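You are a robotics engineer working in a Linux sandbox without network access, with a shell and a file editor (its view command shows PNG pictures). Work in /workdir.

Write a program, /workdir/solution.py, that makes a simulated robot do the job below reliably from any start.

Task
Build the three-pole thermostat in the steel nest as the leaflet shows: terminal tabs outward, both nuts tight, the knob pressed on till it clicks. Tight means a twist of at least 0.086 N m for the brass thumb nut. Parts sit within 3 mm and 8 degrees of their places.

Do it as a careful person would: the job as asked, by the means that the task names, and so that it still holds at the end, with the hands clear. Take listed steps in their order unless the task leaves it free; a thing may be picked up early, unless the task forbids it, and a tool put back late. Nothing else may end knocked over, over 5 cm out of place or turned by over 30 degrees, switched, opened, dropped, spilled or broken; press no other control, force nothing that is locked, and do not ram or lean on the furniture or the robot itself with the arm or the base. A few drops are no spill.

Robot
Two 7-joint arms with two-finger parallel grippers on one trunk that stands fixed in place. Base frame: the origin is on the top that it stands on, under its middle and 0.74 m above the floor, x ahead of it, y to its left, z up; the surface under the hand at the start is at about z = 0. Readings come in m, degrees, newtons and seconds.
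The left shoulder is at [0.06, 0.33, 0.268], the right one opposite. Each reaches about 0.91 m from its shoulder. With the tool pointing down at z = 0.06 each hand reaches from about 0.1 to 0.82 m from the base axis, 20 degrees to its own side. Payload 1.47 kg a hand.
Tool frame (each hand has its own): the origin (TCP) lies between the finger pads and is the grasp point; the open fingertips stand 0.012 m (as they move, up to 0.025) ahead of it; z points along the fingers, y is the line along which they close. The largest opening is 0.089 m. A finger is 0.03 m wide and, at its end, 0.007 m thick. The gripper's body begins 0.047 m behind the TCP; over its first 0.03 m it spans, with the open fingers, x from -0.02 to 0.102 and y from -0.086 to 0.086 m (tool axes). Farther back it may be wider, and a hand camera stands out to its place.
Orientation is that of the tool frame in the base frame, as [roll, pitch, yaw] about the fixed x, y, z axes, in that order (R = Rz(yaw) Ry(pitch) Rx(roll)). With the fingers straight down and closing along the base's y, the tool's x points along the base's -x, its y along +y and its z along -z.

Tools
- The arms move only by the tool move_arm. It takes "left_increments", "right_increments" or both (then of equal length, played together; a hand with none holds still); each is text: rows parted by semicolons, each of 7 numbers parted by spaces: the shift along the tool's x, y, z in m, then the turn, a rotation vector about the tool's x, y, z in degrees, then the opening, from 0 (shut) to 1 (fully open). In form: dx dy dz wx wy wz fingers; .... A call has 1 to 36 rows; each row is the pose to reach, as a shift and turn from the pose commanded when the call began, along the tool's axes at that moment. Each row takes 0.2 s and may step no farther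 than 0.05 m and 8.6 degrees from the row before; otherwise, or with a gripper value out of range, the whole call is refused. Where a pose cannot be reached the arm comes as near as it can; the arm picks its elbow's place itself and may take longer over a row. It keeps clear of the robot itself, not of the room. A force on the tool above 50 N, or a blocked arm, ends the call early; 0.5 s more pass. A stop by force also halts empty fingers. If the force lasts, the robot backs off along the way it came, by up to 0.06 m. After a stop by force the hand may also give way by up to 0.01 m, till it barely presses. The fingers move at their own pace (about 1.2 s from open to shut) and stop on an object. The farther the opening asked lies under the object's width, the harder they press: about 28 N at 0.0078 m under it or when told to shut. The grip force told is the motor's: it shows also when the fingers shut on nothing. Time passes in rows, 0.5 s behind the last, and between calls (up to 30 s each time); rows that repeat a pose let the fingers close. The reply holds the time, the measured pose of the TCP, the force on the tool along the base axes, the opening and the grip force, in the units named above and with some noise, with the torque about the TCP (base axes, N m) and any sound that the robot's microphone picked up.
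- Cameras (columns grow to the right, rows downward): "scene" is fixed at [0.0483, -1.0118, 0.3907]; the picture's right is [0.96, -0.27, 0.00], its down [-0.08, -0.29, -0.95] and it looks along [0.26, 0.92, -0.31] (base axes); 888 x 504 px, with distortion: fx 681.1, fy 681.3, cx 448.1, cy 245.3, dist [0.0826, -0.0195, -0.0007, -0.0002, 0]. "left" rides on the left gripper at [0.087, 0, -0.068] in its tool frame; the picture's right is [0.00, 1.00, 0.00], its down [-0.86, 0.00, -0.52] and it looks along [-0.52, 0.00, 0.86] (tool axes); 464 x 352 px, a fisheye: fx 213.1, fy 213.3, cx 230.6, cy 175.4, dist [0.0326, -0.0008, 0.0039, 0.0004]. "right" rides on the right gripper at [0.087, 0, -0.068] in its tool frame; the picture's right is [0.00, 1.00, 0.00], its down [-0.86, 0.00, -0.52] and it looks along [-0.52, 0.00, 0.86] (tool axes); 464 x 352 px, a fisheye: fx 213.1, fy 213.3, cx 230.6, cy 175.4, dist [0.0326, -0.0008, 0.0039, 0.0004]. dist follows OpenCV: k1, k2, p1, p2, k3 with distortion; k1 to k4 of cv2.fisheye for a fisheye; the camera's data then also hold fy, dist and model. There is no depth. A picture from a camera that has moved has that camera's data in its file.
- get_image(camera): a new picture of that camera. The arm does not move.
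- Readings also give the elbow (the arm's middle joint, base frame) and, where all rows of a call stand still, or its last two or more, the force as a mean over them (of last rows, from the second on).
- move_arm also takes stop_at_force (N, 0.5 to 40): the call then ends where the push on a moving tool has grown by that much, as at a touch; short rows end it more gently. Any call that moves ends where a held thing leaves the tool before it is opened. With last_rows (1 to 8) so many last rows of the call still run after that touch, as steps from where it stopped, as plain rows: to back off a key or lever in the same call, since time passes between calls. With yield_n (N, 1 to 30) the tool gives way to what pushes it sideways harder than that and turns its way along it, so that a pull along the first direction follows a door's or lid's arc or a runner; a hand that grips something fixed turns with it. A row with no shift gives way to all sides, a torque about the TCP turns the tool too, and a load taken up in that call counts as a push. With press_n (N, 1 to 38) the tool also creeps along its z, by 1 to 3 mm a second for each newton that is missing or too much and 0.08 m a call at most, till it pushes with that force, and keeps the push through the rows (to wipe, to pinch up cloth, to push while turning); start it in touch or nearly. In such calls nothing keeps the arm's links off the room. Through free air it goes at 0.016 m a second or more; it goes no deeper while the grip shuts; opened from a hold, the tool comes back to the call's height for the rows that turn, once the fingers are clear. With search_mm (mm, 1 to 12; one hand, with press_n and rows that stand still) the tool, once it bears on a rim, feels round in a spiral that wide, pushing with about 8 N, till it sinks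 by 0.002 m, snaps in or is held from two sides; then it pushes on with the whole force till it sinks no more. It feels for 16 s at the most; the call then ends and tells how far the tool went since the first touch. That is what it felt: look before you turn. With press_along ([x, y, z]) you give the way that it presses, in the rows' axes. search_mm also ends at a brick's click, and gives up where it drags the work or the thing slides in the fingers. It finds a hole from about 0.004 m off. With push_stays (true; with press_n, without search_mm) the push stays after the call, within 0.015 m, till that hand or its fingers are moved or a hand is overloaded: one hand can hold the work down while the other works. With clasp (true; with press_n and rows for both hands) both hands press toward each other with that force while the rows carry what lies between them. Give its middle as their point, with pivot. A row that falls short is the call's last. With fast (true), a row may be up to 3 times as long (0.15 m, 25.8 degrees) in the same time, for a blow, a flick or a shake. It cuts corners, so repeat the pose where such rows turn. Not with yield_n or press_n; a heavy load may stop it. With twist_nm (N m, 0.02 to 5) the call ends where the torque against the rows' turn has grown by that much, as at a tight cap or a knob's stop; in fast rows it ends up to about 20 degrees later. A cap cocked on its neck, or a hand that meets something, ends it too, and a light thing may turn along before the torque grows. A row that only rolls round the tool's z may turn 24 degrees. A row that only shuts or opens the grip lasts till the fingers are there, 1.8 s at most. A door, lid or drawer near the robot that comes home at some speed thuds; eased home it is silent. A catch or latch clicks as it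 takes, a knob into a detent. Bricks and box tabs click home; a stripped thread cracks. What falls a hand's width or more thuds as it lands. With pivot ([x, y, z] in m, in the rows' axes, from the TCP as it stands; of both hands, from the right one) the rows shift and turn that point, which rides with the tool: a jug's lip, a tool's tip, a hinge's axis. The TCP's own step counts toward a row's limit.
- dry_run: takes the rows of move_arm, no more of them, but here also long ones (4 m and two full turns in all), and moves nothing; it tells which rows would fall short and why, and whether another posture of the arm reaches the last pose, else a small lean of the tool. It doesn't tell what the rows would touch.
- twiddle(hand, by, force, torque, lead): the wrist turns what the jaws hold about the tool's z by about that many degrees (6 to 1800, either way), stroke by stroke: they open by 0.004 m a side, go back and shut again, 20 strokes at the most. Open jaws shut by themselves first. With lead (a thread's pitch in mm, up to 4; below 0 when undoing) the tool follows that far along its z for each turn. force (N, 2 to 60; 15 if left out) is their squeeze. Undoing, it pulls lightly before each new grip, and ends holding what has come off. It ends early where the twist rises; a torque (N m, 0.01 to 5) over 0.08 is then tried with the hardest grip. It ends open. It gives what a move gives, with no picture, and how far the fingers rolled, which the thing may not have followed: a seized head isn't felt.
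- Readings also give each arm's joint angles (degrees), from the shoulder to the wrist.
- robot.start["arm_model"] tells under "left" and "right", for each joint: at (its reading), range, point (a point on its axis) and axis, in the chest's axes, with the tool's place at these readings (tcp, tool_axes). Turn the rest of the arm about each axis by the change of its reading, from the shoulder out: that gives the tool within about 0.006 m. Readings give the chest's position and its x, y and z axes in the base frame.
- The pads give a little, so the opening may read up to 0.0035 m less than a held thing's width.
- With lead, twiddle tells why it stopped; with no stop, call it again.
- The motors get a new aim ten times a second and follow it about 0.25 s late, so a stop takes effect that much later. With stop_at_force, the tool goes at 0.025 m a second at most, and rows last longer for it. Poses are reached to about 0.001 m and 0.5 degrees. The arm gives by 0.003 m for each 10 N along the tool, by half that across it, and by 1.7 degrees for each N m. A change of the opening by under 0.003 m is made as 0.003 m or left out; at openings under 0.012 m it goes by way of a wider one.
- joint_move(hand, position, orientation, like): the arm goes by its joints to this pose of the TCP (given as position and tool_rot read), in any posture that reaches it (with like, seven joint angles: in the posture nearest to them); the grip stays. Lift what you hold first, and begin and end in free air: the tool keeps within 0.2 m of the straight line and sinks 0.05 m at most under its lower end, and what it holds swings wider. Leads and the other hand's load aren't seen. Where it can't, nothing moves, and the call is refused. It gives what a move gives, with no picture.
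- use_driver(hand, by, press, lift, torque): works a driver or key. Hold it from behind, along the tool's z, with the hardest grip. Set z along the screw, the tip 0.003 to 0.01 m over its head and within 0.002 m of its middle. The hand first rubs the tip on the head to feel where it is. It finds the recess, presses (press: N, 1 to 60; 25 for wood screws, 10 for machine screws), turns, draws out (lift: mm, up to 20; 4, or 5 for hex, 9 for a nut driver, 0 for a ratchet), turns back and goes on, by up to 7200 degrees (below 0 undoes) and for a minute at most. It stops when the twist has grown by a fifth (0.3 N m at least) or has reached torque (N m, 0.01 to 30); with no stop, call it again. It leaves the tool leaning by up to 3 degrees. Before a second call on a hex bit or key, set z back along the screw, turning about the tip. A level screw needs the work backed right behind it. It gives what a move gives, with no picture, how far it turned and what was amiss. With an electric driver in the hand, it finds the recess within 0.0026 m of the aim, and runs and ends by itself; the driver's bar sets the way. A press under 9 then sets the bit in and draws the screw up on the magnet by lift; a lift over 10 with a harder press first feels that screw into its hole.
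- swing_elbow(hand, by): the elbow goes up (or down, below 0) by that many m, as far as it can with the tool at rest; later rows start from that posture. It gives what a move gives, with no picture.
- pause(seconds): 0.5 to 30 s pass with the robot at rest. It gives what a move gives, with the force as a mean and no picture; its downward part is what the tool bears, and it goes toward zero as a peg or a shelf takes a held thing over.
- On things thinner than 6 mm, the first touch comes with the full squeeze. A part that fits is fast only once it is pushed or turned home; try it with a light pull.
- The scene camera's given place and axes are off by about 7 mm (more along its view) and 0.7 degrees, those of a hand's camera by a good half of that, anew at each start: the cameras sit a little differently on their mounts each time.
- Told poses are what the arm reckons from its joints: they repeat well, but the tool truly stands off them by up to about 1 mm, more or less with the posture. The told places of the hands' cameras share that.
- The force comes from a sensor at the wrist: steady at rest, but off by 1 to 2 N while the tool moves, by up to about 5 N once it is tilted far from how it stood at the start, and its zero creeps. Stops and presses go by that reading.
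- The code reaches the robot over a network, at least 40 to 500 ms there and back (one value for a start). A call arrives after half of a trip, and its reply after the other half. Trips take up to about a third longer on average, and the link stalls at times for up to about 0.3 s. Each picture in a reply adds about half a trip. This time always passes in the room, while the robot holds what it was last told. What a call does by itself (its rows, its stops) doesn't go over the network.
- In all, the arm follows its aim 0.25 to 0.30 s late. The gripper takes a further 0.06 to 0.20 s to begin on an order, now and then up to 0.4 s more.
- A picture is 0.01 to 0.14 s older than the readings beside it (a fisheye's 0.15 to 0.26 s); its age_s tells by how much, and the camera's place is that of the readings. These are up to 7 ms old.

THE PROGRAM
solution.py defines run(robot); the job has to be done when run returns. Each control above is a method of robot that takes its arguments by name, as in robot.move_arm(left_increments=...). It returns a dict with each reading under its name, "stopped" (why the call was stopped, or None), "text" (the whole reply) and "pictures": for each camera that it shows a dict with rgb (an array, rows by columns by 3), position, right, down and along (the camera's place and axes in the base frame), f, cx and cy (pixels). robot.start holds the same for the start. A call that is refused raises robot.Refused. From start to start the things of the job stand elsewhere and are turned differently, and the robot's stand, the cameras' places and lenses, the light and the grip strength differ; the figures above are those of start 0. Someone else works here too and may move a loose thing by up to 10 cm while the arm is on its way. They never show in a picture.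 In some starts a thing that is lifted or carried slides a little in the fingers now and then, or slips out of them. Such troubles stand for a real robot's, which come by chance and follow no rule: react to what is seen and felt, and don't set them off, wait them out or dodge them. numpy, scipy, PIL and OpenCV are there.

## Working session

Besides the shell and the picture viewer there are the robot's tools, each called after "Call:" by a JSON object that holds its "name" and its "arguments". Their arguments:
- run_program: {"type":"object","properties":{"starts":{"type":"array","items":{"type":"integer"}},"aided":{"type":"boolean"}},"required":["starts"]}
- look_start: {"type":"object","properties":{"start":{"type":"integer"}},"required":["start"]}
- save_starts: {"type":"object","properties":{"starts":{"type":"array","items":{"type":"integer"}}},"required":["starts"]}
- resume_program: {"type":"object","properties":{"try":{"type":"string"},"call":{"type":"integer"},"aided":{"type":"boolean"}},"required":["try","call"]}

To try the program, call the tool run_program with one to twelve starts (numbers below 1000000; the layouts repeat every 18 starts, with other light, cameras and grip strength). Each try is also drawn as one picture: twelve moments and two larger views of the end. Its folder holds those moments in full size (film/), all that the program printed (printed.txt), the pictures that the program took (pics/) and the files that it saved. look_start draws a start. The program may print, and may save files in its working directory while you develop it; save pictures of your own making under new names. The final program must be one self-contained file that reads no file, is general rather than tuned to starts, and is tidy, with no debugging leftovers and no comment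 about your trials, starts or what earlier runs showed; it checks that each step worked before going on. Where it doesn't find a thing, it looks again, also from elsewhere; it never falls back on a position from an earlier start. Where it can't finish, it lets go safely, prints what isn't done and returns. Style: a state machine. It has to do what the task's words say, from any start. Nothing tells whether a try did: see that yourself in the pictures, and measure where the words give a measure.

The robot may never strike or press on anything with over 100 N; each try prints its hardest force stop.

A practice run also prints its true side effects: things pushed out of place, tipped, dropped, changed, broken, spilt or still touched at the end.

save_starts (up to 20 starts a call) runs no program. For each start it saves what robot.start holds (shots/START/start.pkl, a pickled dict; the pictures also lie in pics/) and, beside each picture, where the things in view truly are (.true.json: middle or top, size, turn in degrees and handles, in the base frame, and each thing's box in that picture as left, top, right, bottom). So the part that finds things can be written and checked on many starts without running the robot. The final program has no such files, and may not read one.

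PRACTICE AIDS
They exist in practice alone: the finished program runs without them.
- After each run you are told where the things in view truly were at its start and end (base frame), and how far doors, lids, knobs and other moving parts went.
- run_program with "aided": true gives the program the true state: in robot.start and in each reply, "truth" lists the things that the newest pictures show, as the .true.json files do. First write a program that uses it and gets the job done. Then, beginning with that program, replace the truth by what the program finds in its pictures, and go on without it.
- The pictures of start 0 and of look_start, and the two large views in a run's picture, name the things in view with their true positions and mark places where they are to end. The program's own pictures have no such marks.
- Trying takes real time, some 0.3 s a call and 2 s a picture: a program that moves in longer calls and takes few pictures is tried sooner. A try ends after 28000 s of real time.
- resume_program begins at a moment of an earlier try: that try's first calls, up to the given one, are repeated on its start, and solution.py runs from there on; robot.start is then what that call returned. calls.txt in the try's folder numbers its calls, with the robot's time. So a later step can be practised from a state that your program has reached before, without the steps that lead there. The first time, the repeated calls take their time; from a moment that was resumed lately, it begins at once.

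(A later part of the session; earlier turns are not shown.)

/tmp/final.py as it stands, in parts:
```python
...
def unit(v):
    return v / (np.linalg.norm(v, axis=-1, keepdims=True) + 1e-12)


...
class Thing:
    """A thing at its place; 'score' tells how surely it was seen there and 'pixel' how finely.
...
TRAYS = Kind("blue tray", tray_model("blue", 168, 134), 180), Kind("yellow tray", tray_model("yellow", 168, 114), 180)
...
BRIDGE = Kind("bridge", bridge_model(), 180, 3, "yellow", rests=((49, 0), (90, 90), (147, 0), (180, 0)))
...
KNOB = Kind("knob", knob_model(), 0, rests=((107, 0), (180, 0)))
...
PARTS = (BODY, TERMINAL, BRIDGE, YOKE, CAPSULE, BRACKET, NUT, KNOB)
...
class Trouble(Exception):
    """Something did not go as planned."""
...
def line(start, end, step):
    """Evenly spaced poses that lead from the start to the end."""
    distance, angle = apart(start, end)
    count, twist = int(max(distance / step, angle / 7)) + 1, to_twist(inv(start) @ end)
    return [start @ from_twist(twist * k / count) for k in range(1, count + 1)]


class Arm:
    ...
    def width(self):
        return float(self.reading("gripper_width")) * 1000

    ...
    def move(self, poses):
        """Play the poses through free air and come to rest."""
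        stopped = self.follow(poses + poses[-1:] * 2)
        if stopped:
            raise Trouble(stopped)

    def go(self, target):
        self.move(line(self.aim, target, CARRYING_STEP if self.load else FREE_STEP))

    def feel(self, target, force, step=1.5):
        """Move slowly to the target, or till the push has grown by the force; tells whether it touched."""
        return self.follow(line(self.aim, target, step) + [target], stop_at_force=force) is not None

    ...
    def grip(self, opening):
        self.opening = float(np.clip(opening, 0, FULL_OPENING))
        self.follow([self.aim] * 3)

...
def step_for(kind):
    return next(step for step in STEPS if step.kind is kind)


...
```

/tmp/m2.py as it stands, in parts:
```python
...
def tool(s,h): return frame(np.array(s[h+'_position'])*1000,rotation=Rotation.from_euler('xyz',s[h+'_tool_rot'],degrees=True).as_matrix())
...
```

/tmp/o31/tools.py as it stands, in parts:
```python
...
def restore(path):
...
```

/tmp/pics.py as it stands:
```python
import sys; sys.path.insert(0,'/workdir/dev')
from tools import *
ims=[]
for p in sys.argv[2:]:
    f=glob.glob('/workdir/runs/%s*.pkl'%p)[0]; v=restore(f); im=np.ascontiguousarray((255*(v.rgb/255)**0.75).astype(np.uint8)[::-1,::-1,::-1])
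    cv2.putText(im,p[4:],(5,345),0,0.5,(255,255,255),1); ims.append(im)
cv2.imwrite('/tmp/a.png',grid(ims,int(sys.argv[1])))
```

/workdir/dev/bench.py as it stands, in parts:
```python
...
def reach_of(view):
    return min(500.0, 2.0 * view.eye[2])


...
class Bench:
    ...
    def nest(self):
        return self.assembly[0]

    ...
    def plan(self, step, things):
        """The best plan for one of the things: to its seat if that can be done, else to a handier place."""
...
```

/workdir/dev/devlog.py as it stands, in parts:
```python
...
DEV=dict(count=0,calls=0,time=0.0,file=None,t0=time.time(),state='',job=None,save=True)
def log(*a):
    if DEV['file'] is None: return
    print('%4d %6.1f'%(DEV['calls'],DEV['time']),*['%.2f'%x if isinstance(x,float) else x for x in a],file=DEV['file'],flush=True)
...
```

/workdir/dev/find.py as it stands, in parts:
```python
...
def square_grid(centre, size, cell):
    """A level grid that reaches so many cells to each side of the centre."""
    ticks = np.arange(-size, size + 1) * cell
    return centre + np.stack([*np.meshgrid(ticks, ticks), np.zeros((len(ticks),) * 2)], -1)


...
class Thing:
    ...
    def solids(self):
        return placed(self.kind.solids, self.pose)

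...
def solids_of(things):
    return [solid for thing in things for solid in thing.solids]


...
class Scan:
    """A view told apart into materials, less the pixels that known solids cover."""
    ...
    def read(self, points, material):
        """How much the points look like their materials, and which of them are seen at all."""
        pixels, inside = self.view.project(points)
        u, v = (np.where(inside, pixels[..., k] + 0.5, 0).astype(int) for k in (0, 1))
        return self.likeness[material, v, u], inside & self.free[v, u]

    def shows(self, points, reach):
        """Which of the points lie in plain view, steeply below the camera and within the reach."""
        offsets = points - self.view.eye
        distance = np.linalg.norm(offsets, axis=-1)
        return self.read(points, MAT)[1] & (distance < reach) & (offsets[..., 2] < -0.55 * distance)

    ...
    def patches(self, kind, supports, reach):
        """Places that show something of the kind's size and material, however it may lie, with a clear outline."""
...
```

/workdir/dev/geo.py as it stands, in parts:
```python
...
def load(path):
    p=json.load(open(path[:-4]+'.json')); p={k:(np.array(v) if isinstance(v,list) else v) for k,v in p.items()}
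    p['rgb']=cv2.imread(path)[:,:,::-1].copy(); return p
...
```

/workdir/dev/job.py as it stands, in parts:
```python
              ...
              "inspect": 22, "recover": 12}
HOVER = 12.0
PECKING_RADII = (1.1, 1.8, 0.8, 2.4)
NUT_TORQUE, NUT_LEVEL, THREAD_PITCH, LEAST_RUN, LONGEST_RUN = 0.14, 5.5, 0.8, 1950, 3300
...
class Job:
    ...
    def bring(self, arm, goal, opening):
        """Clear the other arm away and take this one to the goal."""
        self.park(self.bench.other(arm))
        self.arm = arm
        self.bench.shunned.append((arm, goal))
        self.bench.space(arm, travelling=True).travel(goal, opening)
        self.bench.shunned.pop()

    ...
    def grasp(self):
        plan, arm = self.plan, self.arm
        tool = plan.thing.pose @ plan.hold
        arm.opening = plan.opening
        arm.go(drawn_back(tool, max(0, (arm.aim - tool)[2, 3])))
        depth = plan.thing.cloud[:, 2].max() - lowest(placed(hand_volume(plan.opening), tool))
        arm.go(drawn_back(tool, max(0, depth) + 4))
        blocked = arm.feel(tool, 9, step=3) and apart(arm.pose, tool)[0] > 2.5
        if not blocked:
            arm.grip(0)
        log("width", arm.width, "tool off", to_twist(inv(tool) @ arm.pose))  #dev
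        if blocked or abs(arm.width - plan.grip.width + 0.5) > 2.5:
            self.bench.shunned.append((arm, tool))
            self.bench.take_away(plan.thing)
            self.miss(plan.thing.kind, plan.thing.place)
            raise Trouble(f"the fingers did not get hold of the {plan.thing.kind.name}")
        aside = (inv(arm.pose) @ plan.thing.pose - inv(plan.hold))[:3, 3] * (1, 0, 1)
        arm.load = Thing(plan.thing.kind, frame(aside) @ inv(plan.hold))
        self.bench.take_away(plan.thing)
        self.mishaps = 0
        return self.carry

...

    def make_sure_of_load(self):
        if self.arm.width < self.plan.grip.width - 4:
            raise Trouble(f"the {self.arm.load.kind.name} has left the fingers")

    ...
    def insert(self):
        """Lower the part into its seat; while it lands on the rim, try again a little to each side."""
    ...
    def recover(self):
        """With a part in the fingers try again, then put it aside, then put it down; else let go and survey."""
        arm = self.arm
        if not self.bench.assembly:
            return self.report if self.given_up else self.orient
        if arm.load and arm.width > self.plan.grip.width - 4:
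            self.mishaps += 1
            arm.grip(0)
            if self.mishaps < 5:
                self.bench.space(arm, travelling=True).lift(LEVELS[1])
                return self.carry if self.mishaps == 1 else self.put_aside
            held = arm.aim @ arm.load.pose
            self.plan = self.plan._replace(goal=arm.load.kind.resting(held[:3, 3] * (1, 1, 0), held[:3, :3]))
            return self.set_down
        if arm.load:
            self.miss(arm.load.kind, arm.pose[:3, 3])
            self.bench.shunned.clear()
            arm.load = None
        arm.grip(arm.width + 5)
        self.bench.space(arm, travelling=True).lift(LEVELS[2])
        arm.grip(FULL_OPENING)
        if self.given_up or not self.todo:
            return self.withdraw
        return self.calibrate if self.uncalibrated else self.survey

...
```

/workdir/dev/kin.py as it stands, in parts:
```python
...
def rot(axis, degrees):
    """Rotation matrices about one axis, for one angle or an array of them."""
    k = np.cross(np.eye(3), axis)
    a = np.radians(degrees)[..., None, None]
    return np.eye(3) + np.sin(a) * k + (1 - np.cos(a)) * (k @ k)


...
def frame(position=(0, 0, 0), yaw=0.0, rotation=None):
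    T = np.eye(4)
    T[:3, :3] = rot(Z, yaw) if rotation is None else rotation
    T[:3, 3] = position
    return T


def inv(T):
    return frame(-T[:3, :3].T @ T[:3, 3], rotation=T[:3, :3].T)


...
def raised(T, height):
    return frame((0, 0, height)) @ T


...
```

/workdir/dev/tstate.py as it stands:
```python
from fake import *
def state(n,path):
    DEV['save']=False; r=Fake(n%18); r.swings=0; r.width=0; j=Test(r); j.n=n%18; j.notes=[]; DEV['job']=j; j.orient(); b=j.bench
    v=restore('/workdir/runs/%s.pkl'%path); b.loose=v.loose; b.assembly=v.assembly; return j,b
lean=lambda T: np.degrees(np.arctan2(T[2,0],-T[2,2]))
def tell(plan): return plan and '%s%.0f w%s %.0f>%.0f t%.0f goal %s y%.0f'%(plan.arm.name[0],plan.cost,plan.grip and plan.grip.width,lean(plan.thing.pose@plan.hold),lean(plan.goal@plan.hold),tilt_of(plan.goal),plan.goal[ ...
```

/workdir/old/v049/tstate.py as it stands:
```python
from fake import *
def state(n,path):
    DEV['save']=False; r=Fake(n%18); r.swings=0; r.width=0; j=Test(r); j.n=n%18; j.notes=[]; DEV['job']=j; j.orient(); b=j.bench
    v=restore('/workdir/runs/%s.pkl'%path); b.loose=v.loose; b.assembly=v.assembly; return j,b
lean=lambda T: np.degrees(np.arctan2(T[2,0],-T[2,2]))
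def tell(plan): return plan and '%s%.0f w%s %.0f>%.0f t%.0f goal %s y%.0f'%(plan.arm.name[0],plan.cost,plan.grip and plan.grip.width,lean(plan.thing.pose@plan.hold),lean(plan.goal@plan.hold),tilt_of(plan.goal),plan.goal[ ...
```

```bash
cd /workdir/dev; sed -n 1,126p parts.py | grep -n -i "knob" -A8 | head -40; cat kinds.py; sed -n 1,40p steps.py; grep -n "class Kind" -A78 find.py
```

```text
69:def knob_model():
70-    return [disc("black", 40.3, (0, 2.5), fillet=0.3), disc("black", 28.2, (2.5, 18.3), fillet=1.4),
71-            disc("steel", 20.1, (17.5, 19))]
72-
73-
74-def fingertip(opening):
75-    """How far the fingertips stand ahead of the TCP."""
76-    return np.sqrt(55 ** 2 - (opening / 2 - 9) ** 2) - 30.04
77-
from find import *

NEST = Kind("nest", nest_model(), 180)
TRAYS = Kind("blue tray", tray_model("blue", 168, 134), 180), Kind("yellow tray", tray_model("yellow", 168, 114), 180)
BODY = Kind("body", body_model(), 180, rests=((113, 0), (90, 90)))
TERMINAL = Kind("terminal", terminal_model(), 360, 6, "blue",
                rests=((35, 0), (90, 90), (90, 180), (90, 270), (138, 0), (180, 0)))
BRIDGE = Kind("bridge", bridge_model(), 180, 3, "yellow", rests=((49, 0), (90, 90), (147, 0), (180, 0)))
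YOKE = Kind("yoke", yoke_model(), 180, rests=((90, 0), (180, 0)))
CAPSULE = Kind("capsule", capsule_model(), 360)
BRACKET = Kind("bracket", bracket_model(), 180, rests=((90, 0), (125, 0), (150, 90)))
NUT = Kind("nut", nut_model(), 0, 2, rests=((90, 0), (180, 0)))
KNOB = Kind("knob", knob_model(), 0, rests=((107, 0), (180, 0)))
OTHER_FACE = frame(NUT.height * Z, rotation=rot(X, 180.0))
PARTS = (BODY, TERMINAL, BRIDGE, YOKE, CAPSULE, BRACKET, NUT, KNOB)
from space import *

Grip = namedtuple("Grip", "yaws width tip x shift", defaults=(0.0, 0.0))
Grip.__doc__ = "The fingers close along y, turned by a yaw, 'tip' above the foot; the pads stand aside by the shift."
ACROSS, ALONG, ALL_ROUND = (0, 180), (90, 270), tuple(range(0, 360, 15))
NO_GAIN = 400.0

Step = namedtuple("Step", "name kind base seat entry grip release short", defaults=(0.0,))
Step.__doc__ = """One part to fit. Its seat is given in the frame of the base, the part that takes it. The last
'entry' millimetres of its way down are guided, and the fingers may have to let go 'short' of the seat."""

SPARE_GRIPS = {
    BODY: [Grip(ALONG, 82, 4), *(Grip(ALL_ROUND, 8.5, 32, PILLAR_X * side) for side in SIDES)],
    TERMINAL: [Grip(ACROSS, 10, 10), Grip(ALONG, 10, 6)],
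    BRIDGE: [Grip(ACROSS, 14, 23), Grip(ALONG, 12, 16)],
    YOKE: [Grip(ACROSS, 24, 2, shift=10 * side) for side in SIDES],
    CAPSULE: [Grip(ALL_ROUND, 32.4, 8.5)],
    BRACKET: [Grip(ALL_ROUND, 6, 16)],
    NUT: [Grip(ALL_ROUND, 16, 2.5, shift=8 * side) for side in SIDES],
    KNOB: [Grip(ALL_ROUND, 28, 13)],
}


def leaflet_steps():
    steps = [Step("switch body", BODY, NEST, frame((0, 0, NEST_TOP)), 7, Grip(ACROSS, 54, 6), 10)]
    for x, y in product((-1, 1, 0), SIDES):
        grip = Grip(ACROSS, 10, 10, shift=7 * x * y) if x else Grip(ACROSS, 10, 12.5)
        seat = frame((PITCH * x, PITCH * y, POCKET_FLOOR), 90 + 90 * y)
        steps.append(Step(f"terminal {len(steps)}", TERMINAL, BODY, seat, 7, grip, 3.5, 0 if x else 4.5))
    for number, x in enumerate((0, 1, -1), 1):
        seat = frame((PITCH * x, 0, POCKET_FLOOR))
        steps.append(Step(f"bridge {number}", BRIDGE, BODY, seat, 7, Grip(ACROSS, 14, 23, shift=5 * x), 3.5))
    steps += [Step("yoke", YOKE, BODY, frame((0, 0, 39)), 33, Grip(ACROSS, 24, 2), 8),
              Step("capsule", CAPSULE, YOKE, frame((0, 0, 5)), 4, Grip(ACROSS, 32.4, 8.5), 6),
              Step("bracket", BRACKET, BODY, frame((0, 0, 56)), 10, Grip(ACROSS, 40, 2), 8)]
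    for number, x in enumerate(SIDES, 1):
        seat = frame((PILLAR_X * x, 0, 8))
        steps.append(Step(f"nut {number}", NUT, BRACKET, seat, 8, Grip(ALL_ROUND, 16, 2.5), 8, 4.9))
    return steps + [Step("knob", KNOB, BRACKET, frame((0, 0, 19.7)), 12, Grip(ALL_ROUND, 28, 6), 10, 1.8)]

64:class Kind:
65-    """One sort of thing. It looks the same when turned by 'period' degrees (0: by any angle). 'rests' are the tilts
66-    and turns in which it may come to lie; a large thing may also lean on another. 'whole' is its model with a
67-    colour also for the sides, which show well only when it has fallen over."""
68-
69-    def __init__(self, name, solids, period, count=1, home="mat", rests=((180, 0),)):
70-        self.name, self.solids, self.period, self.count = name, solids, period, count
71-        self.whole = [s._replace(material=solids[0].material) if s.material == UNKNOWN else s for s in solids]
72-        self.home = MATERIALS.index(home)
73-        self.cloud = surface(solids, 4.0)
74-        self.radius = np.linalg.norm(self.cloud[:, :2], axis=1).max()
75-        self.height, self.small = self.cloud[:, 2].max(), self.radius < 30
76-        self.middle = Z * np.average([s.pose[2, 3] for s in solids], weights=[np.prod(s.half) for s in solids])
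77-        self.reach = np.linalg.norm(self.cloud - self.middle, axis=1).max()
78-        leans = [] if self.small else product((35, 60), range(0, period, 90))
79-        self.rests = [rot(X, tilt) @ rot(Z, turn) for tilt, turn in ((0, 0), *rests, *leans)]
80-        self.tilts = np.unique([0, 180, *(tilt for tilt, _ in rests)])
81-
82-    def resting(self, place, rotation):
83-        """The pose with this rotation in which it touches the floor, with its middle over the place."""
84-        offset = rotation @ self.middle * (1, 1, 0) + Z * np.min(self.cloud @ rotation[2])
85-        return frame(place - offset, rotation=rotation)
86-
87-    def settled(self, rotations):
88-        """The tilt at which the thing comes to rest when it is let go in each of the rotations."""
89-        levers, ups = self.cloud - self.middle, np.array(rotations)[:, 2, :3]
90-        for _ in range(160):
91-            foot = levers[np.argmin(ups @ levers.T, axis=1)]
92-            ups = unit(ups + 0.04 * unit(foot - dot(foot, ups)[:, None] * ups))
93-        return self.tilts[np.searchsorted(self.tilts, np.degrees(np.arccos(ups[:, 2])) - 6)]
94-
95-    @cached_property
96-    def probes(self):
97-        return probes_from_above(self.solids)
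98-
99-
100-@dataclass(eq=False)
101-class Thing:
102-    """A thing at its place; 'score' tells how surely it was seen there and 'pixel' how finely.
103-    A fallen thing does not stand upright on the mat or in a tray."""
104-    kind: Kind
105-    pose: np.ndarray
106-    score: float = 1.0
107-    pixel: float = 9.0
108-    fallen: bool = False
109-
110-    @property
111-    def place(self):
112-        return self.pose[:3, 3]
113-
114-    @property
115-    def middle(self):
116-        return apply(self.pose, self.kind.middle)
117-
118-    @property
119-    def solids(self):
120-        return placed(self.kind.solids, self.pose)
121-
122-    @property
123-    def cloud(self):
124-        return apply(self.pose, self.kind.cloud)
125-
126-
127-def solids_of(things):
128-    return [solid for thing in things for solid in thing.solids]
129-
130-
131-def floor_under(places, trays):
132-    """The height and material of what bears a thing at each place."""
133-    height, material = np.zeros(places.shape[:-1]), np.full(places.shape[:-1], MAT)
134-    for tray in trays:
135-        bottom = tray.kind.solids[0]
136-        inside = np.all(abs(apply(inv(tray.pose), places)[..., :2]) < bottom.half[:2], axis=-1)
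137-        height[inside], material[inside] = TRAY_FLOOR, bottom.material
138-    return height, material
139-
140-
141-class Scan:
142-    """A view told apart into materials, less the pixels that known solids cover."""
```

```bash
cd /workdir/dev; cat > /tmp/sl.sh <<'EOF'
#!/bin/bash
awk -v a=${2:-0} -v b=${3:-9999} '$1>=a && $1<=b' /workdir/runs/$1/log.txt | grep "studied\|TROUBLE\|DROP\|plan \|give_up\| rolled \|NOT SEATED\|width.*off\| lies \|== drag\|== set_down\|DONE${X:+\|$X}" | sed 's/array//; s/  */ /g; s/^ *\([0-9]*\) [0-9.]* /\1 /; s/stopped in row.*left the tool.*/LEFT TOOL/; s/ tool off.*//; s/, 0, 0.0, 0.0//; s/\(\.[0-9]\)[0-9]*\([] ,]\)/\1\2/g; s/, (\[.*//' | cut -c1-${W:-140}
EOF
chmod +x /tmp/sl.sh; echo 8; X="seated \|touch" /tmp/sl.sh 051_start8 417 | awk '/touch/{n++; if(n%8!=1) next} {print}' | head -40; echo 16; /tmp/sl.sh 051_start16 920; tail -3 ../runs/051_start16/log.txt | cut -c1-200
```

```text
8
417 DROPPING bridge 1 seat [331.2 -96.3 100.4]
419 TROUBLE let go on purpose
423 plan left brid(465,111,-97|0.87) (14, 23, 0.0, 0.0) 28 cost 27.4 0 [ 330.2 -100.1 20.0 0.0 0.0 -90.1 ] leans -0.0 -0.00
438 studied [465.1 111.0 4. ] 3 ('brid(465,111,83|0.87)', 0.0
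438 plan left brid(457,68,79|0.91) (14, 23, 0.0, -0.0) 28 cost 29.2 180 [ 330.2 -100.1 20.0 0.0 -0.0 89.9 ] leans -0.0 -0.00
446 width 13.90
453 ~ move_arm {'stop_at_force': 6} z 87.3 F [-0.6, 0.3, 0.4] w 13.9 ["stopped in row 4 (left hand): the force on the tool changed by as muc
455 touch [0. 3.] lift 0.2: 20.3 19.3 19.5 off [ 0.2 -3.4] F [-0.2 -0.6 2.1]
457 ~ move_arm {'stop_at_force': 6} z 86.4 F [-1.0, 0.4, 0.3] w 13.9 ["stopped in row 7 (left hand): the force on the tool changed by as muc
461 ~ move_arm {'stop_at_force': 6} z 86.4 F [-0.4, 0.0, 0.3] w 13.9 ["stopped in row 7 (left hand): the force on the tool changed by as muc
465 ~ move_arm {'stop_at_force': 6} z 86.5 F [-0.8, 0.1, 0.8] w 13.9 ["stopped in row 6 (left hand): the force on the tool changed by as muc
469 ~ move_arm {'stop_at_force': 6} z 86.4 F [-0.7, 0.1, 0.1] w 13.9 ["stopped in row 7 (left hand): the force on the tool changed by as muc
473 ~ move_arm {'stop_at_force': 6} z 86.5 F [-0.8, 0.4, 0.4] w 13.9 ["stopped in row 6 (left hand): the force on the tool changed by as muc
477 ~ move_arm {'stop_at_force': 6} z 86.6 F [-0.7, 0.5, 0.0] w 13.9 ["stopped in row 6 (left hand): the force on the tool changed by as muc
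481 ~ move_arm {'stop_at_force': 6} z 86.4 F [-1.3, 0.2, 0.0] w 13.9 ["stopped in row 7 (left hand): the force on the tool changed by as muc
487 ~ move_arm {'stop_at_force': 6} z 86.3 F [-1.0, 0.2, 0.2] w 13.9 ["stopped in row 11 (left hand): the force on the tool changed by as mu
489 touch [-0. -3.] lift -1.1: 10.4 10.3 10.3 off [0.5 3.5] F [-1. -0.4 2.9]
491 ~ move_arm {'stop_at_force': 6} z 86.6 F [-0.5, 0.8, 1.1] w 13.9 ["stopped in row 6 (left hand): the force on the tool changed by as muc
495 ~ move_arm {'stop_at_force': 6} z 86.4 F [-0.5, 0.2, 0.3] w 13.9 ["stopped in row 7 (left hand): the force on the tool changed by as muc
499 ~ move_arm {'stop_at_force': 6} z 86.5 F [-0.9, 0.6, 0.5] w 13.9 ["stopped in row 6 (left hand): the force on the tool changed by as muc
503 ~ move_arm {'stop_at_force': 6} z 86.4 F [-0.6, -0.1, 0.8] w 13.9 ["stopped in row 7 (left hand): the force on the tool changed by as mu
507 ~ move_arm {'stop_at_force': 6} z 86.5 F [-0.6, 0.0, 0.5] w 13.9 ["stopped in row 7 (left hand): the force on the tool changed by as muc
511 ~ move_arm {'stop_at_force': 6} z 86.4 F [-0.4, 0.0, 0.5] w 13.9 ["stopped in row 6 (left hand): the force on the tool changed by as muc
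515 ~ move_arm {'stop_at_force': 6} z 86.5 F [-0.7, -0.1, -0.1] w 13.9 ["stopped in row 7 (left hand): the force on the tool changed by as m
521 ~ move_arm {'stop_at_force': 6} z 86.5 F [-0.5, 0.1, 0.5] w 13.9 ["stopped in row 12 (left hand): the force on the tool changed by as mu
523 touch [0. 3.] lift 1.0: 7.1 6.9 7.1 off [ 0.4 -2.6] F [-0.4 -0.3 2.7]
525 ~ move_arm {'stop_at_force': 6} z 86.5 F [-0.9, -0.1, 0.9] w 13.9 ["stopped in row 7 (left hand): the force on the tool changed by as mu
529 ~ move_arm {'stop_at_force': 6} z 86.3 F [-0.7, 0.1, 0.4] w 13.9 ["stopped in row 7 (left hand): the force on the tool changed by as muc
533 ~ move_arm {'stop_at_force': 6} z 86.3 F [-0.6, 0.2, 0.6] w 13.9 ["stopped in row 7 (left hand): the force on the tool changed by as muc
537 ~ move_arm {'stop_at_force': 6} z 86.4 F [-0.5, 0.4, 0.9] w 13.9 ["stopped in row 7 (left hand): the force on the tool changed by as muc
541 ~ move_arm {'stop_at_force': 6} z 86.4 F [-0.5, 0.3, 1.0] w 13.9 ["stopped in row 6 (left hand): the force on the tool changed by as muc
545 ~ move_arm {'stop_at_force': 6} z 86.3 F [-0.4, 0.4, 0.7] w 13.9 ["stopped in row 7 (left hand): the force on the tool changed by as muc
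549 ~ move_arm {'stop_at_force': 6} z 86.3 F [-0.5, 0.4, 0.8] w 13.9 ["stopped in row 7 (left hand): the force on the tool changed by as muc
557 == set_down bridge 1
560 plan left brid(488,296,-101|1.00) (14, 23, 0.0, -0.0) 28 cost 46.7 180 [ 330.2 -100.1 20.0 0.0 -0.0 89.9] leans 0.0 0.00
576 studied [487.4 295.6 0. ] 3 ('brid(488,296,79|0.83)', 1.0
576 plan left brid(488,296,79|0.83) (14, 23, 0.0, -0.0) 28 cost 38.2 180 [ 330.2 -100.1 20.0 0.0 -0.0 89.9] leans 0.0 0.00
583 width 13.90
591 ~ move_arm {'stop_at_force': 6} z 86.4 F [-1.0, 0.0, -0.1] w 13.9 ["stopped in row 5 (left hand): the force on the tool changed by as mu
593 touch [-0. -3.] lift -0.1: 18.6 18.6 18.6 off [-0.8 2.2] F [-0.2 -0.5 2. ]
16
920 DROPPING nut 2 mid [ 353.1 -306.9 112.7]
922 TROUBLE let go on purpose
926 plan right nut(365,-319,0|0.94) (16, 2.5, 0.0, -0.0) 30 cost 19.1 150.0 [380.3 -14.9 75.8 -0.0 -0.0 60.2] leans 0.0 0.00
932 width 14.80
939 ~ move_arm {'stop_at_force': 6} z 111.7 F [-0.2, -1.1, 0.2] w 14.8 ["stopped in row 12 (right hand): the force on the tool changed by as
943 ~ move_arm {'stop_at_force': 6} z 111.2 F [-0.1, -0.8, 0.3] w 14.8 ["stopped in row 6 (right hand): the force on the tool changed by as 
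957 rolled 3800.00
960 rolled 310.00
967 == set_down nut 2
969 ~ move_arm {'stop_at_force': 5} z 30.2 F [-0.3, -1.3, 0.5] w 14.8 ["stopped in row 12 (right hand): the force on the tool changed by as 
985 studied [ 463.3 -167.8 0. ] 3 ('nut(464,-168,0|0.91)', 1.0
985 plan right nut*(464,-168,147|0.91) (15.3) 24.3 cost 208.2 None [ 422.2 -252.3 10.4 -111.2 1. -23.6] leans -0.0 70.00
 985 2733.9 yell(494,87,96|0.90) blue(329,134,92|0.71) nut*(391,-48,0|0.80) knob(507,-267,0|0.85) nut*(464,-168,147|0.91)
 985 2733.9 == approach nut 2
 985 2733.9 plan right nut*(464,-168,147|0.91) (15.3, 0, 0.0, 0.0) 24.30 cost 208.22 None [ 422.23 -252.34   10.44 -111.25    1.    -23.64] leans -0.00 70.00
```

```bash
cd /workdir/dev; grep -n "^ 42[0-3] " ../runs/051_start8/log.txt | grep "suspects\|picture" | cut -c1-150; grep -n "def patches" -A42 find.py; ls ../runs/051_start8/*survey.pkl; python /tmp/pics.py 2 051_start8/$(ls ../runs/051_start8/*survey.pkl | tail -1 | xargs basename | cut -c1-3) 051_start8/$(ls ../runs/051_start8/*align.pkl | tail -1 | xargs basename | cut -c1-3)
```

```text
526: 423  890.5       picture 058_survey wall 986 cpu 160
528: 423  890.5 suspects []
219:    def patches(self, kind, supports, reach):
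220-        """Places that show something of the kind's size and material, however it may lie, with a clear outline."""
221-        eye, bulk = self.view.eye, kind.solids[0]
222-        grid = square_grid(eye * (1, 1, 0) + 8 * Z, int(min(reach / 1.5, eye[2])), 1.5)
223-        shown, bare = self.shows(grid, reach), self.bare(grid, supports)[0]
224-        labels, count = ndimage.label(ndimage.binary_opening(shown & (bare < 0.4), np.ones((4, 4))))
225-        face, middles = np.prod(np.sort(2 * bulk.half)[1:]) / 1.5 ** 2, []
226-        for blob in (labels == i for i in range(1, count + 1)):
227-            if 0.3 < blob.sum() / face < 5 and self.read(grid[blob], bulk.material)[0].mean() > 0.35:
228-                rim = ndimage.binary_dilation(blob, iterations=3) & ~blob
229-                if (shown * bare)[rim].mean() - bare[blob].mean() > 0.34:
230-                    middles.append(grid[blob].mean(0))
231-        rays = unit(np.reshape(middles, (-1, 3)) - eye)
232-        return eye + rays * (cast(solids_of(supports), eye, rays)[0] + 8 / rays[:, 2])[:, None] - 6 * Z
233-
234-    def overlaps(self, kind, poses, centre, cell, play, supports):
235-        """How much of the picture each pose explains, for each shift of up to 'play' cells along y and x."""
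236-        eye, size = self.view.eye, int(1.5 * kind.reach / cell)
237-        grid, rays, result = square_grid(centre, size + play, cell), unit(square_grid(centre, size, cell) - eye), []
238-        floor, seen = self.bare(grid, supports)
239-        gains = {s.material: (self.read(grid, s.material)[0] - floor) * seen for s in kind.whole}
240-        for pose in poses:
241-            solids = placed(kind.whole, pose)
242-            depth, material, number = (a.reshape(rays.shape[:2]) for a in cast(solids, eye, rays.reshape(-1, 3)))
243-            upward = np.zeros(number.shape, bool)
244-            for i, solid in enumerate(solids):
245-                upward[number == i] = normals_of(solid, eye + (depth[..., None] * rays)[number == i])[:, 2] > 0.5
246-            layers = [(gain, upward & (material == key)) for key, gain in gains.items()]
247-            layers.append(((0.6 - 0.9 * floor) * seen, (number >= 0) & ~upward))
248-            result.append(sum(cv2.matchTemplate(gain.astype(np.float32), mask.astype(np.float32), cv2.TM_CCORR)
249-                              for gain, mask in layers))
250-        return np.array(result) * cell ** 2
251-
252-    def examine(self, kind, pose, trays):
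253-        """The thing of this kind that best fits the picture near the pose, scored by its colours and outline."""
254-        pixel = np.linalg.norm(pose[:3, 3] - self.view.eye) / self.view.focal[0]
255-        wide = np.clip(kind.radius / 8 / pixel, 3, 10)
256-        if kind.small:
257-            pose = matched([self], kind, [pose @ frame(yaw=yaw) for yaw in range(0, kind.period or 1, 10)], 8, trays)[0]
258-        found = fit([self.view], kind.solids, pose, (3, 3, 0.01, 0.01, 0.01, 6 if kind.period else 0.01),
259-                    solids_of(trays), reaches=(round(wide), round(0.6 * wide + 1), 3, 2))
260-        thing = Thing(kind, found.pose, pixel=pixel)
261-        thing.score = self.colour(thing, trays) ** 0.65 * found.quality ** 0.35
../runs/051_start8/018_survey.pkl
../runs/051_start8/032_survey.pkl
../runs/051_start8/034_survey.pkl
../runs/051_start8/045_survey.pkl
../runs/051_start8/058_survey.pkl
```

View /tmp/a.png

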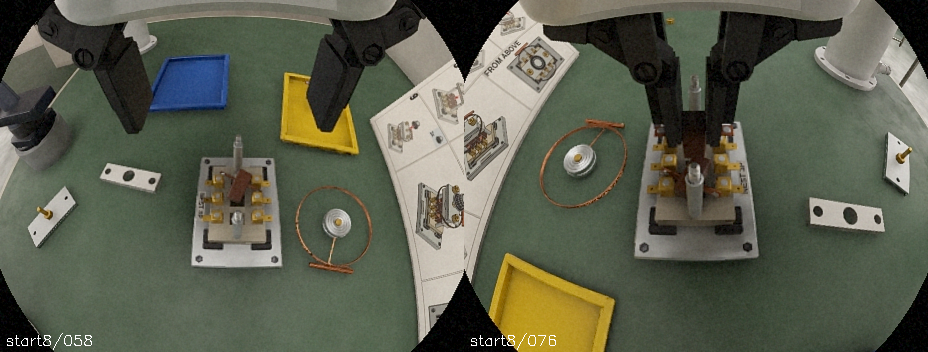

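```bash
cd /workdir/dev; grep -n "def bare" -A16 find.py; cat > /tmp/t7.py <<'EOF'
import sys; sys.path.insert(0,'/workdir/dev')
from tstate import *
import glob
v=restore(glob.glob('/workdir/runs/%s*.pkl'%sys.argv[1])[0]); kind={k.name:k for k in PARTS}[sys.argv[2]]
sc=Scan(v,[]); sup=[t for t in v.loose if t.kind in TRAYS]+v.assembly
eye,bulk=v.eye,kind.solids[0]; reach=reach_of(v)
grid = square_grid(eye * (1, 1, 0) + 8 * Z, int(min(reach / 1.5, eye[2])), 1.5)
shown, bare = sc.shows(grid, reach), sc.bare(grid, sup)[0]
labels, count = ndimage.label(ndimage.binary_opening(shown & (bare < 0.4), np.ones((4, 4))))
face=np.prod(np.sort(2 * bulk.half)[1:]) / 1.5 ** 2
for i in range(1,count+1):
    blob=labels==i; m=grid[blob].mean(0)
    if np.linalg.norm((m-v.assembly[0].place)[:2])>100: continue
    rim = ndimage.binary_dilation(blob, iterations=3) & ~blob
    print(m.round(), 'size %.2f mat %.2f contrast %.2f'%(blob.sum()/face, sc.read(grid[blob], bulk.material)[0].mean(), (shown * bare)[rim].mean() - bare[blob].mean()))
im=np.hstack([bare,sc.read(grid,bulk.material)[0]]); cv2.imwrite('/tmp/o.png',(im*255).astype(np.uint8))
EOF
OMP_NUM_THREADS=1 python /tmp/t7.py 051_start8/058 bridge; for s in 9 11 15; do echo "-- $s"; case $s in 9) r="485 790";; 11) r="426 680";; 15) r="565 740";; esac; /tmp/sl.sh 051_start$s $r | grep -v "|0\.[0-4]\|^[0-9]* ~" | cut -c1-105 | head -32; done
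```

```text
214:    def bare(self, points, supports):
215-        """How much the points look like the mat or the support behind them, and which of them are seen at all."""
216-        behind = cast(solids_of(supports), self.view.eye, unit(points - self.view.eye).reshape(-1, 3))[1]
217-        return self.read(points, behind.reshape(points.shape[:-1]))
218-
219-    def patches(self, kind, supports, reach):
220-        """Places that show something of the kind's size and material, however it may lie, with a clear outline."""
221-        eye, bulk = self.view.eye, kind.solids[0]
222-        grid = square_grid(eye * (1, 1, 0) + 8 * Z, int(min(reach / 1.5, eye[2])), 1.5)
223-        shown, bare = self.shows(grid, reach), self.bare(grid, supports)[0]
224-        labels, count = ndimage.label(ndimage.binary_opening(shown & (bare < 0.4), np.ones((4, 4))))
225-        face, middles = np.prod(np.sort(2 * bulk.half)[1:]) / 1.5 ** 2, []
226-        for blob in (labels == i for i in range(1, count + 1)):
227-            if 0.3 < blob.sum() / face < 5 and self.read(grid[blob], bulk.material)[0].mean() > 0.35:
228-                rim = ndimage.binary_dilation(blob, iterations=3) & ~blob
229-                if (shown * bare)[rim].mean() - bare[blob].mean() > 0.34:
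230-                    middles.append(grid[blob].mean(0))
[328. -73.   8.] size 5.46 mat 0.39 contrast 0.65
[299. -79.   8.] size 0.33 mat 0.15 contrast 0.58
-- 9
485 DROPPING bridge 3 seat [359.4 33.2 106.5]
487 TROUBLE let go on purpose
491 plan left nut(454,13,-0|0.75) (16, 2.5, 0.0, 0.0) 30 cost 14.3 None [497.6 37.8 0. 0. 0. -0. ] leans 
530 plan left nut(456,13,-0|0.79) (16, 2.5, 0.0, 0.0) 30 cost 14.7 None [497.6 37.8 0. 0. 0. -0. ] leans 
538 width 20.10
538 TROUBLE the fingers did not get hold of the nut
542 plan left nut(459,12,-0|0.75) (16, 2.5, 0.0, 0.0) 30 cost 2.2 None [497.6 37.8 0. 0. 0. -0. ] leans -
585 plan left nut(454,14,0|0.70) (16, 2.5, 0.0, 0.0) 30 cost 21.9 None [497.6 37.8 0. 0. 0. 0. ] leans 0.
592 width 20.10
592 TROUBLE the fingers did not get hold of the nut
596 plan left nut(455,11,-0|0.72) (16, 2.5, 0.0, 0.0) 30 cost 11.4 None [497.6 37.8 0. 0. 0. -0. ] leans 
618 plan left nut(457,12,0|0.78) (16, 2.5, 0.0, 0.0) 30 cost 23.5 None [457.9 157.9 0. 0. 0. 0. ] leans -
626 width 18.00
629 == set_down bridge 3
651 studied [208.6 -76.5 -1. ] 3 ('brid(228,-84,-37|0.89)', 90.0
651 plan left brid*(228,-84,-37|0.89) (30.8) 39.8 cost 424.1 None [229.9 -90.8 6.0 -28.4 -86.2 -28.9] lea
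654 lies [-0.2 0.2 0. 0. 0. -0.1] 0.9 89
658 width 30.90
661 == set_down bridge 3
679 studied [217.3 -81.4 0. ] 3 ('brid(230,-91,-36|0.83)', 90.0
679 plan left brid*(230,-91,-36|0.83) (30.8) 39.8 cost 426.0 None [219.7 -96.9 6.0 -62.6 -73.4 -62.7] lea
682 lies [-0.0 -0.3 0. -0. 0. -0.7] 0.9 86
686 width 30.90
689 == set_down bridge 3
706 studied [217.3 -81.4 0. ] 3 ('brid(219,-97,-81|0.84)', 90.0
706 plan left brid*(219,-97,-81|0.84) (14.0) 23.0 cost 75.3 None [217.2 -81.3 0.0 0.1 0.3 -35.7] leans -3
713 lies [ 0.3 0.6 0. -0. 0. -0.2] 0.8 110
717 width 14.10
727 TROUBLE the left hand does not get there
735 TROUBLE the left hand does not get there
745 == set_down bridge 3
748 plan left brid(217,-82,54|1.00) (14, 23, 0.0, 5.0) 28 cost 35.4 180 [380.7 18.5 19.8 -0.0 -0.0 89.5] 
-- 11
426 DROPPING terminal 6 seat [332.5 -29.0 94.3]
428 TROUBLE let go on purpose
459 studied [331.0 -25.0 28.9] 3 ('term(322,-39,-124|0.63)', 85.0
464 plan right term(384,159,145|0.64) (10, 12.5, 0.0, 0.0) 24 cost 119.8 None [ 449.6 -218.6 0. 0. 0. 145
631 studied [359.3 -61.8 28.9] 3 ('term(332,-34,-152|0.57)', 99.0
659 plan right term(526,-386,-120|0.64) (10, 12.5, 0.0, 0.0) 24 cost 58.0 0 [311.9 -49.1 19.9 0.0 -0.0 -9
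666 plan right term(494,-364,55|0.66) (10, 6, 0.0, 0.0) 24 cost 58.5 None [ 489.7 -298.5 0. 0. 0. 54.7] l
674 == give_up terminal 6
674 give_up terminal 6 {'choose': 41, 'approach': 10, 'grasp': 6, 'carry': 6, 'set_down': 5, 'inspect': 1
674 plan right brid(400,134,62|0.92) None 0 cost 18.2 None [414.2 109.4 4. -0. -0. 62.0] leans 0.0 0.00
680 == drag bridge 1
-- 15
565 DROPPING bridge 3 seat [ 376.4 -155. 102.8]
567 TROUBLE let go on purpose
587 studied [ 372.4 -122.8 28.8 ] 3 ('brid(389,-127,44|0.58)', 95.0
601 studied [ 367.9 -157.4 28.7] 3 ('brid(403,-161,11|0.63)', 93.0
615 studied [ 394.0 -159.1 29.2] 3 ('brid(392,-141,-23|0.50)', 94.0
615 plan left nut(330,-155,0|0.64) None 0 cost 43.2 None [ 302.3 -155.1 -0. -0. 0. 0. ] leans 0.0 0.00
633 plan left nut(329,-165,0|0.66) None 0 cost 54.2 None [ 301.2 -164.7 0. -0. 0. 0. ] leans 0.0 0.00
673 plan right nut(345,-224,-0|0.65) (16, 2.5, 0.0, -8) 30 cost 66.9 None [ 503.6 -391.7 0. 0. 0. -0. ] l
```

```bash
cd /workdir/runs; python - <<'EOF'
import glob,re,numpy as np,pickle,sys
sys.path.insert(0,'/workdir/dev')
rows=[]
for f in sorted(glob.glob('0[2-5]*_start*/log.txt')):
    L=open(f).read().split('\n')
    if any('DROP' in l for l in L[:400]) and False: continue
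    for i,l in enumerate(L):
        if 'TROUBLE' in l and 'left the tool' in l:
            step=[x for x in L[:i] if '== carry' in x or '== align' in x or '== insert' in x or '== set_down' in x or '== grasp' in x][-1].split('==')[1].strip()
            pl=[x for x in L[:i] if ' plan ' in x][-1]
            sv=[x for x in L[i:i+8] if 'picture' in x]
            d=None
            if sv:
                try:
                    from tstate import restore
                    v=restore(f.replace('log.txt',sv[0].split('picture ')[1].split()[0]+'.pkl'))
                    d=np.linalg.norm((v.tool[:3,3]-v.assembly[0].place)[:2])
                except Exception as e: d=None
            rows.append((f.split('/')[0],step,'*' in pl,d))
ds=[r for r in rows if r[3] is not None and not r[2]]
print(len(rows),len(ds))
print(sorted(int(r[3]) for r in ds))
from collections import Counter
print(Counter(r[1].split()[0]+' '+r[1].split()[1] for r in rows if not r[2]))
print([(r[0],r[1],int(r[3])) for r in ds if r[3]<70])
EOF
```

```text
Traceback (most recent call last):
  File "<stdin>", line 9, in <module>
IndexError: list index out of range
```

```bash
cd /workdir/runs; cat > /tmp/slips.py <<'EOF'
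import glob,re,numpy as np,pickle,sys
sys.path.insert(0,'/workdir/dev')
from tstate import *
rows=[]
for f in sorted(glob.glob('0[2-5]*_start*/log.txt')):
    L=open(f).read().split('\n')
    for i,l in enumerate(L):
        if 'TROUBLE' in l and 'left the tool' in l:
            st=[x for x in L[:i] if ' == ' in x]; pl=[x for x in L[:i] if ' plan ' in x]
            if not st or not pl: continue
            step=st[-1].split('==')[1].strip(); pl=pl[-1]
            sv=[x for x in L[i:i+8] if 'picture' in x]
            d=None
            if sv:
                try:
                    v=restore(f.replace('log.txt',sv[0].split('picture ')[1].split()[0]+'.pkl'))
                    d=np.linalg.norm((v.tool[:3,3]-v.assembly[0].place)[:2])
                except Exception as e: d=None
            rows.append((f.split('/')[0],step,'*' in pl,d))
ds=[r for r in rows if r[3] is not None and not r[2]]
print(len(rows),len(ds))
print(sorted(int(r[3]) for r in ds))
from collections import Counter
print(Counter(r[1].split()[0]+' '+r[1].split()[1] for r in rows if not r[2]))
print([(r[0],r[1],int(r[3])) for r in ds if r[3]<70])
EOF
python /tmp/slips.py
```

```text
54 46
[9, 76, 79, 94, 104, 105, 105, 108, 116, 119, 120, 129, 138, 139, 140, 148, 160, 165, 168, 172, 173, 177, 178, 178, 180, 182, 186, 189, 194, 199, 200, 217, 220, 221, 228, 233, 240, 245, 247, 256, 257, 265, 288, 295, 337, 468]
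Counter({'carry terminal': 13, 'carry bracket': 10, 'carry nut': 7, 'carry capsule': 5, 'carry yoke': 3, 'carry switch': 3, 'carry bridge': 2, 'grasp bracket': 1, 'carry knob': 1, 'recover switch': 1})
[('027_start4', 'carry bracket', 9)]
```

```bash
cd /workdir/dev; grep -n "grip.width - \|grip.width + 0.5" *.py | grep -v "^x\|^exp"; python - <<'EOF'
s=open('job.py').read()
s=s.replace("""        if blocked or abs(arm.width - plan.grip.width + 0.5) > 2.5:
""","""        if blocked or not -min(PADS_GIVE, 0.3 * plan.grip.width + 0.5) < arm.width - plan.grip.width < 2:
""")
s=s.replace("""    def make_sure_of_load(self):
        if self.arm.width < self.plan.grip.width - 4:
""","""    @property
    def holding(self):
        return self.arm.load and self.arm.width > self.plan.grip.width - PADS_GIVE - 0.5

    def make_sure_of_load(self):
        if not self.holding:
""")
s=s.replace("""        if arm.load and arm.width > self.plan.grip.width - 4:
""","""        if self.holding:
""")
s=s.replace("HOVER = 12.0\n","HOVER, PADS_GIVE = 12.0, 4.3\n")
open('job.py','w').write(s)
s=open('find.py').read()
old=s[s.index("        labels, count = ndimage.label(ndimage.binary_opening(shown & (bare < 0.4)"):s.index("        rays = unit(np.reshape(middles")]
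new="""        alike, face, middles = self.read(grid, bulk.material)[0], np.prod(np.sort(2 * bulk.half)[1:]) / 1.5 ** 2, []
        for least in (0, 0.6):
            labels, count = ndimage.label(ndimage.binary_opening(shown & (bare < 0.4) & (alike >= least), np.ones((4, 4))))
            for blob in (labels == i for i in range(1, count + 1)):
                if 0.3 + least / 2 < blob.sum() / face < 5 and alike[blob].mean() > 0.35:
                    rim = ndimage.binary_dilation(blob, iterations=3) & ~blob
                    if (shown * bare)[rim].mean() - bare[blob].mean() > 0.34:
                        middles.append(grid[blob].mean(0))
"""
s=s.replace(old,new)
open('find.py','w').write(s)
EOF
cat tpatch.py; sed -n 142,213p find.py | grep -n "def read" -A12
```

```text
job.py:208:        if blocked or abs(arm.width - plan.grip.width + 0.5) > 2.5:
job.py:233:        if self.arm.width < self.plan.grip.width - 4:
job.py:416:        if arm.load and arm.width > self.plan.grip.width - 4:
from dropdata import *
from multiprocessing import Pool
def one(c,f):
    kind=KINDS[c['name']]; v=restore(f)
    trays=[t for t in v.loose if t.kind in TRAYS]
    scan=Scan(v,v.furniture+solids_of(v.assembly)+v.other); reach=min(500,2*v.eye[2])
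    scan.cover([s for t in trays for s in t.solids[1:]])
    free=scan.free.copy()
    found=scan.things(PARTS,trays,reach)
    hit=[t for t in found if np.linalg.norm((apply(t.pose,t.kind.middle)-c['p'])[:2])<13]
    P=Scan(v,v.furniture+solids_of(v.assembly+[t for t in found if t.score>0.85 or np.linalg.norm(t.place-c['p'])>200])+v.other).patches(kind,trays,reach)
    truth=[np.array(t['centre'])*1000 for t in v.truth if True]
    near=[p for p in P if np.linalg.norm((p-c['p'])[:2])<15]; junk=[p for p in P if all(np.linalg.norm((p-q)[:2])>18 for q in truth)]
    return '%-12s p%-3s j%d'%(' '.join('%s%.2f'%(t.kind.name[0],t.score) for t in hit),near and '%.0f'%np.linalg.norm((near[0]-c['p'])[:2]) or '-',len(junk))
def work(c):
    return '%s %s %3d | '%(c['tag'],c['name'][:4],c['truth']['tilt'])+' | '.join(one(c,f) for f in [c['fell']]+c['near'][:1])
if __name__=='__main__':
    cv2.setNumThreads(1)
    cs=sorted([c for c in cases() if c['truth']['tilt']>5 or c['p'][2]>25],key=lambda c:c['name'])
    with Pool(2) as p: print('\n'.join(p.map(work,cs)))
20:    def read(self, points, material):
21-        """How much the points look like their materials, and which of them are seen at all."""
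22-        pixels, inside = self.view.project(points)
23-        u, v = (np.where(inside, pixels[..., k] + 0.5, 0).astype(int) for k in (0, 1))
24-        return self.likeness[material, v, u], inside & self.free[v, u]
25-
26-    def shows(self, points, reach):
27-        """Which of the points lie in plain view, steeply below the camera and within the reach."""
28-        offsets = points - self.view.eye
29-        distance = np.linalg.norm(offsets, axis=-1)
30-        return self.read(points, MAT)[1] & (distance < reach) & (offsets[..., 2] < -0.55 * distance)
31-
32-    def scores(self, probes, places, yaw, floors):
```

```bash
cd /workdir/dev; cat > /tmp/t8.py <<'EOF'
import sys; sys.path.insert(0,'/workdir/dev')
from tstate import *
from multiprocessing import Pool
K={k.name:k for k in PARTS}
def cases():
    for f in sorted(glob.glob('/workdir/runs/05[1]_start*/log.txt')+glob.glob('/workdir/runs/048_start*/log.txt')):
        L=open(f).read().split('\n')
        for i,l in enumerate(L):
            if 'DROPPING' in l:
                name=l.split('DROPPING ')[1].split()[0]; name={'switch':'body'}.get(name,name)
                sv=[x for x in L[i:i+14] if 'picture' in x]
                if sv: yield f.replace('log.txt',sv[0].split('picture ')[1].split()[0]+'.pkl'),name
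def work(c):
    v=restore(c[0]); kind=K[c[1]]
    sup=[t for t in v.loose if t.kind in TRAYS]+v.assembly
    known=[t for t in v.loose if t.kind not in TRAYS and t.score>0.85]
    P=Scan(v,v.furniture+v.other+solids_of(known)).patches(kind,sup,reach_of(v))
    truth=[np.array(t['centre'])*1000 for t in v.truth]
    fitted=[t.middle for t in v.assembly+known if t.kind is kind]
    mine=[np.array(t['centre'])*1000 for t in v.truth if c[1] in t['name']]
    mine=[p for p in mine if all(np.linalg.norm(p-q)>9 for q in fitted)]
    hit=any(np.linalg.norm((p-q)[:2])<12+kind.radius/2 for p in P for q in mine)
    junk=[p for p in P if all(np.linalg.norm((p-q)[:2])>12+kind.radius/2 for q in mine)]
    near=[p for p in junk if np.linalg.norm((p-v.assembly[0].place)[:2])<85]
    return c[0][14:-11],c[1],hit,len(junk),len(near)
if __name__=='__main__':
    cv2.setNumThreads(1)
    with Pool(2) as p: R=p.map(work,list(cases()))
    pickle.dump(R,open(sys.argv[1],'wb'))
    print(len(R),'hits',sum(r[2] for r in R),'with junk',sum(r[3]>0 for r in R),'near nest',sum(r[4]>0 for r in R))
EOF
OMP_NUM_THREADS=1 python /tmp/t8.py /tmp/new.pkl; cp find.py /tmp/find_new.py; cp ../old/v049/find.py find.py; OMP_NUM_THREADS=1 python /tmp/t8.py /tmp/old.pkl; cp /tmp/find_new.py find.py; python - <<'EOF'
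import pickle
for a,b in zip(pickle.load(open('/tmp/old.pkl','rb')),pickle.load(open('/tmp/new.pkl','rb'))):
    if a[2]!=b[2] or (a[4]>0)!=(b[4]>0): print(a,b[2:])
EOF
```

```text
115 hits 103 with junk 58 near nest 24
115 hits 101 with junk 57 near nest 24
('048_start14/106', 'bracket', False, 1, 1) (True, 1, 1)
('048_start8/091', 'capsule', False, 1, 0) (True, 1, 0)
```

```bash
cd /workdir/dev; cat > /tmp/t9.py <<'EOF'
import sys; sys.path.insert(0,'/workdir/dev')
from tstate import *
v=restore('/workdir/runs/051_start8/058_survey.pkl')
sup=[t for t in v.loose if t.kind in TRAYS]+v.assembly
print(Scan(v,v.furniture+v.other).patches(BRIDGE,sup,reach_of(v)).round(),[t['centre'] for t in v.truth if 'bridge' in t['name']])
EOF
python /tmp/t9.py
cat > xknob.py <<'EOF'
from job import *
class Dropper(Job):
    def carry(self):
        arm, bench, rng = self.arm, self.bench, self.rng
        if self.plan.turn is None:
            return super().carry()
        log("DONE", self.step.name, dict(self.tries))
        self.tries.clear(); bench.shunned.clear(); bench.suspects.clear()
        if not self.rounds:
            self.todo = self.todo[1:]; self.rounds = 2
            self.plan = self.plan._replace(goal=self.source, turn=None)
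            self.bring(arm, raised(self.source @ inv(arm.load.pose), 50), 0)
            arm.feel(raised(self.source @ inv(arm.load.pose), -5), 5); arm.grip(self.plan.opening); arm.load = None
            bench.loose.append(Thing(self.plan.thing.kind, self.source))
            return self.choose
        self.rounds -= 1
        arm.go(raised(arm.aim, rng.uniform(70, 160) - arm.aim[2, 3]))
        way = (bench.nest.place - arm.aim[:3, 3]) * (1, 1, 0); far = np.linalg.norm(way); way = rot(Z, rng.uniform(-30, 30)) @ way / far
        arm.go(frame(way * rng.uniform(0, 0.6) * np.clip(far - 150, 1, 200)) @ arm.aim)
        arm.opening = arm.width + rng.choice([3, 4, 12])
        log("DROPPING", self.step.name, "mid", arm.aim[:3, 3])
        arm.move(line(arm.aim, frame(way * 36) @ arm.aim @ frame(yaw=rng.uniform(-10, 10), rotation=rot(Y, rng.uniform(-14, 14))), 14))
        arm.grip(0)
        raise Trouble("let go on purpose")
    def give_up(self):
        log("give_up", self.step.name, dict(self.tries))
        return super().give_up()
def run(robot):
    DEV["file"] = open("log.txt", "w"); DEV["most"] = 3000
    job = Dropper(robot); DEV["job"] = job
    job.rng = np.random.default_rng(int(robot.start["right_joint angles"][0] * 10) % 1000 + 7)
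    job.todo = [step_for(KNOB)]; job.rounds = 5
    job.run(job.orient)
EOF
grep -n "^def frame" -A8 kin.py; python build.py exp xknob
```

```text
[[ 430. -168.   -1.]
 [ 432. -169.   -1.]] [[0.465, 0.111, 0.02], [0.457, 0.068, 0.02], [0.331, -0.088, 0.036]]
30:def frame(position=(0, 0, 0), yaw=0.0, rotation=None):
31-    T = np.eye(4)
32-    T[:3, :3] = rot(Z, yaw) if rotation is None else rotation
33-    T[:3, 3] = position
34-    return T
35-
36-
37-def inv(T):
38-    return frame(-T[:3, :3].T @ T[:3, 3], rotation=T[:3, :3].T)
```

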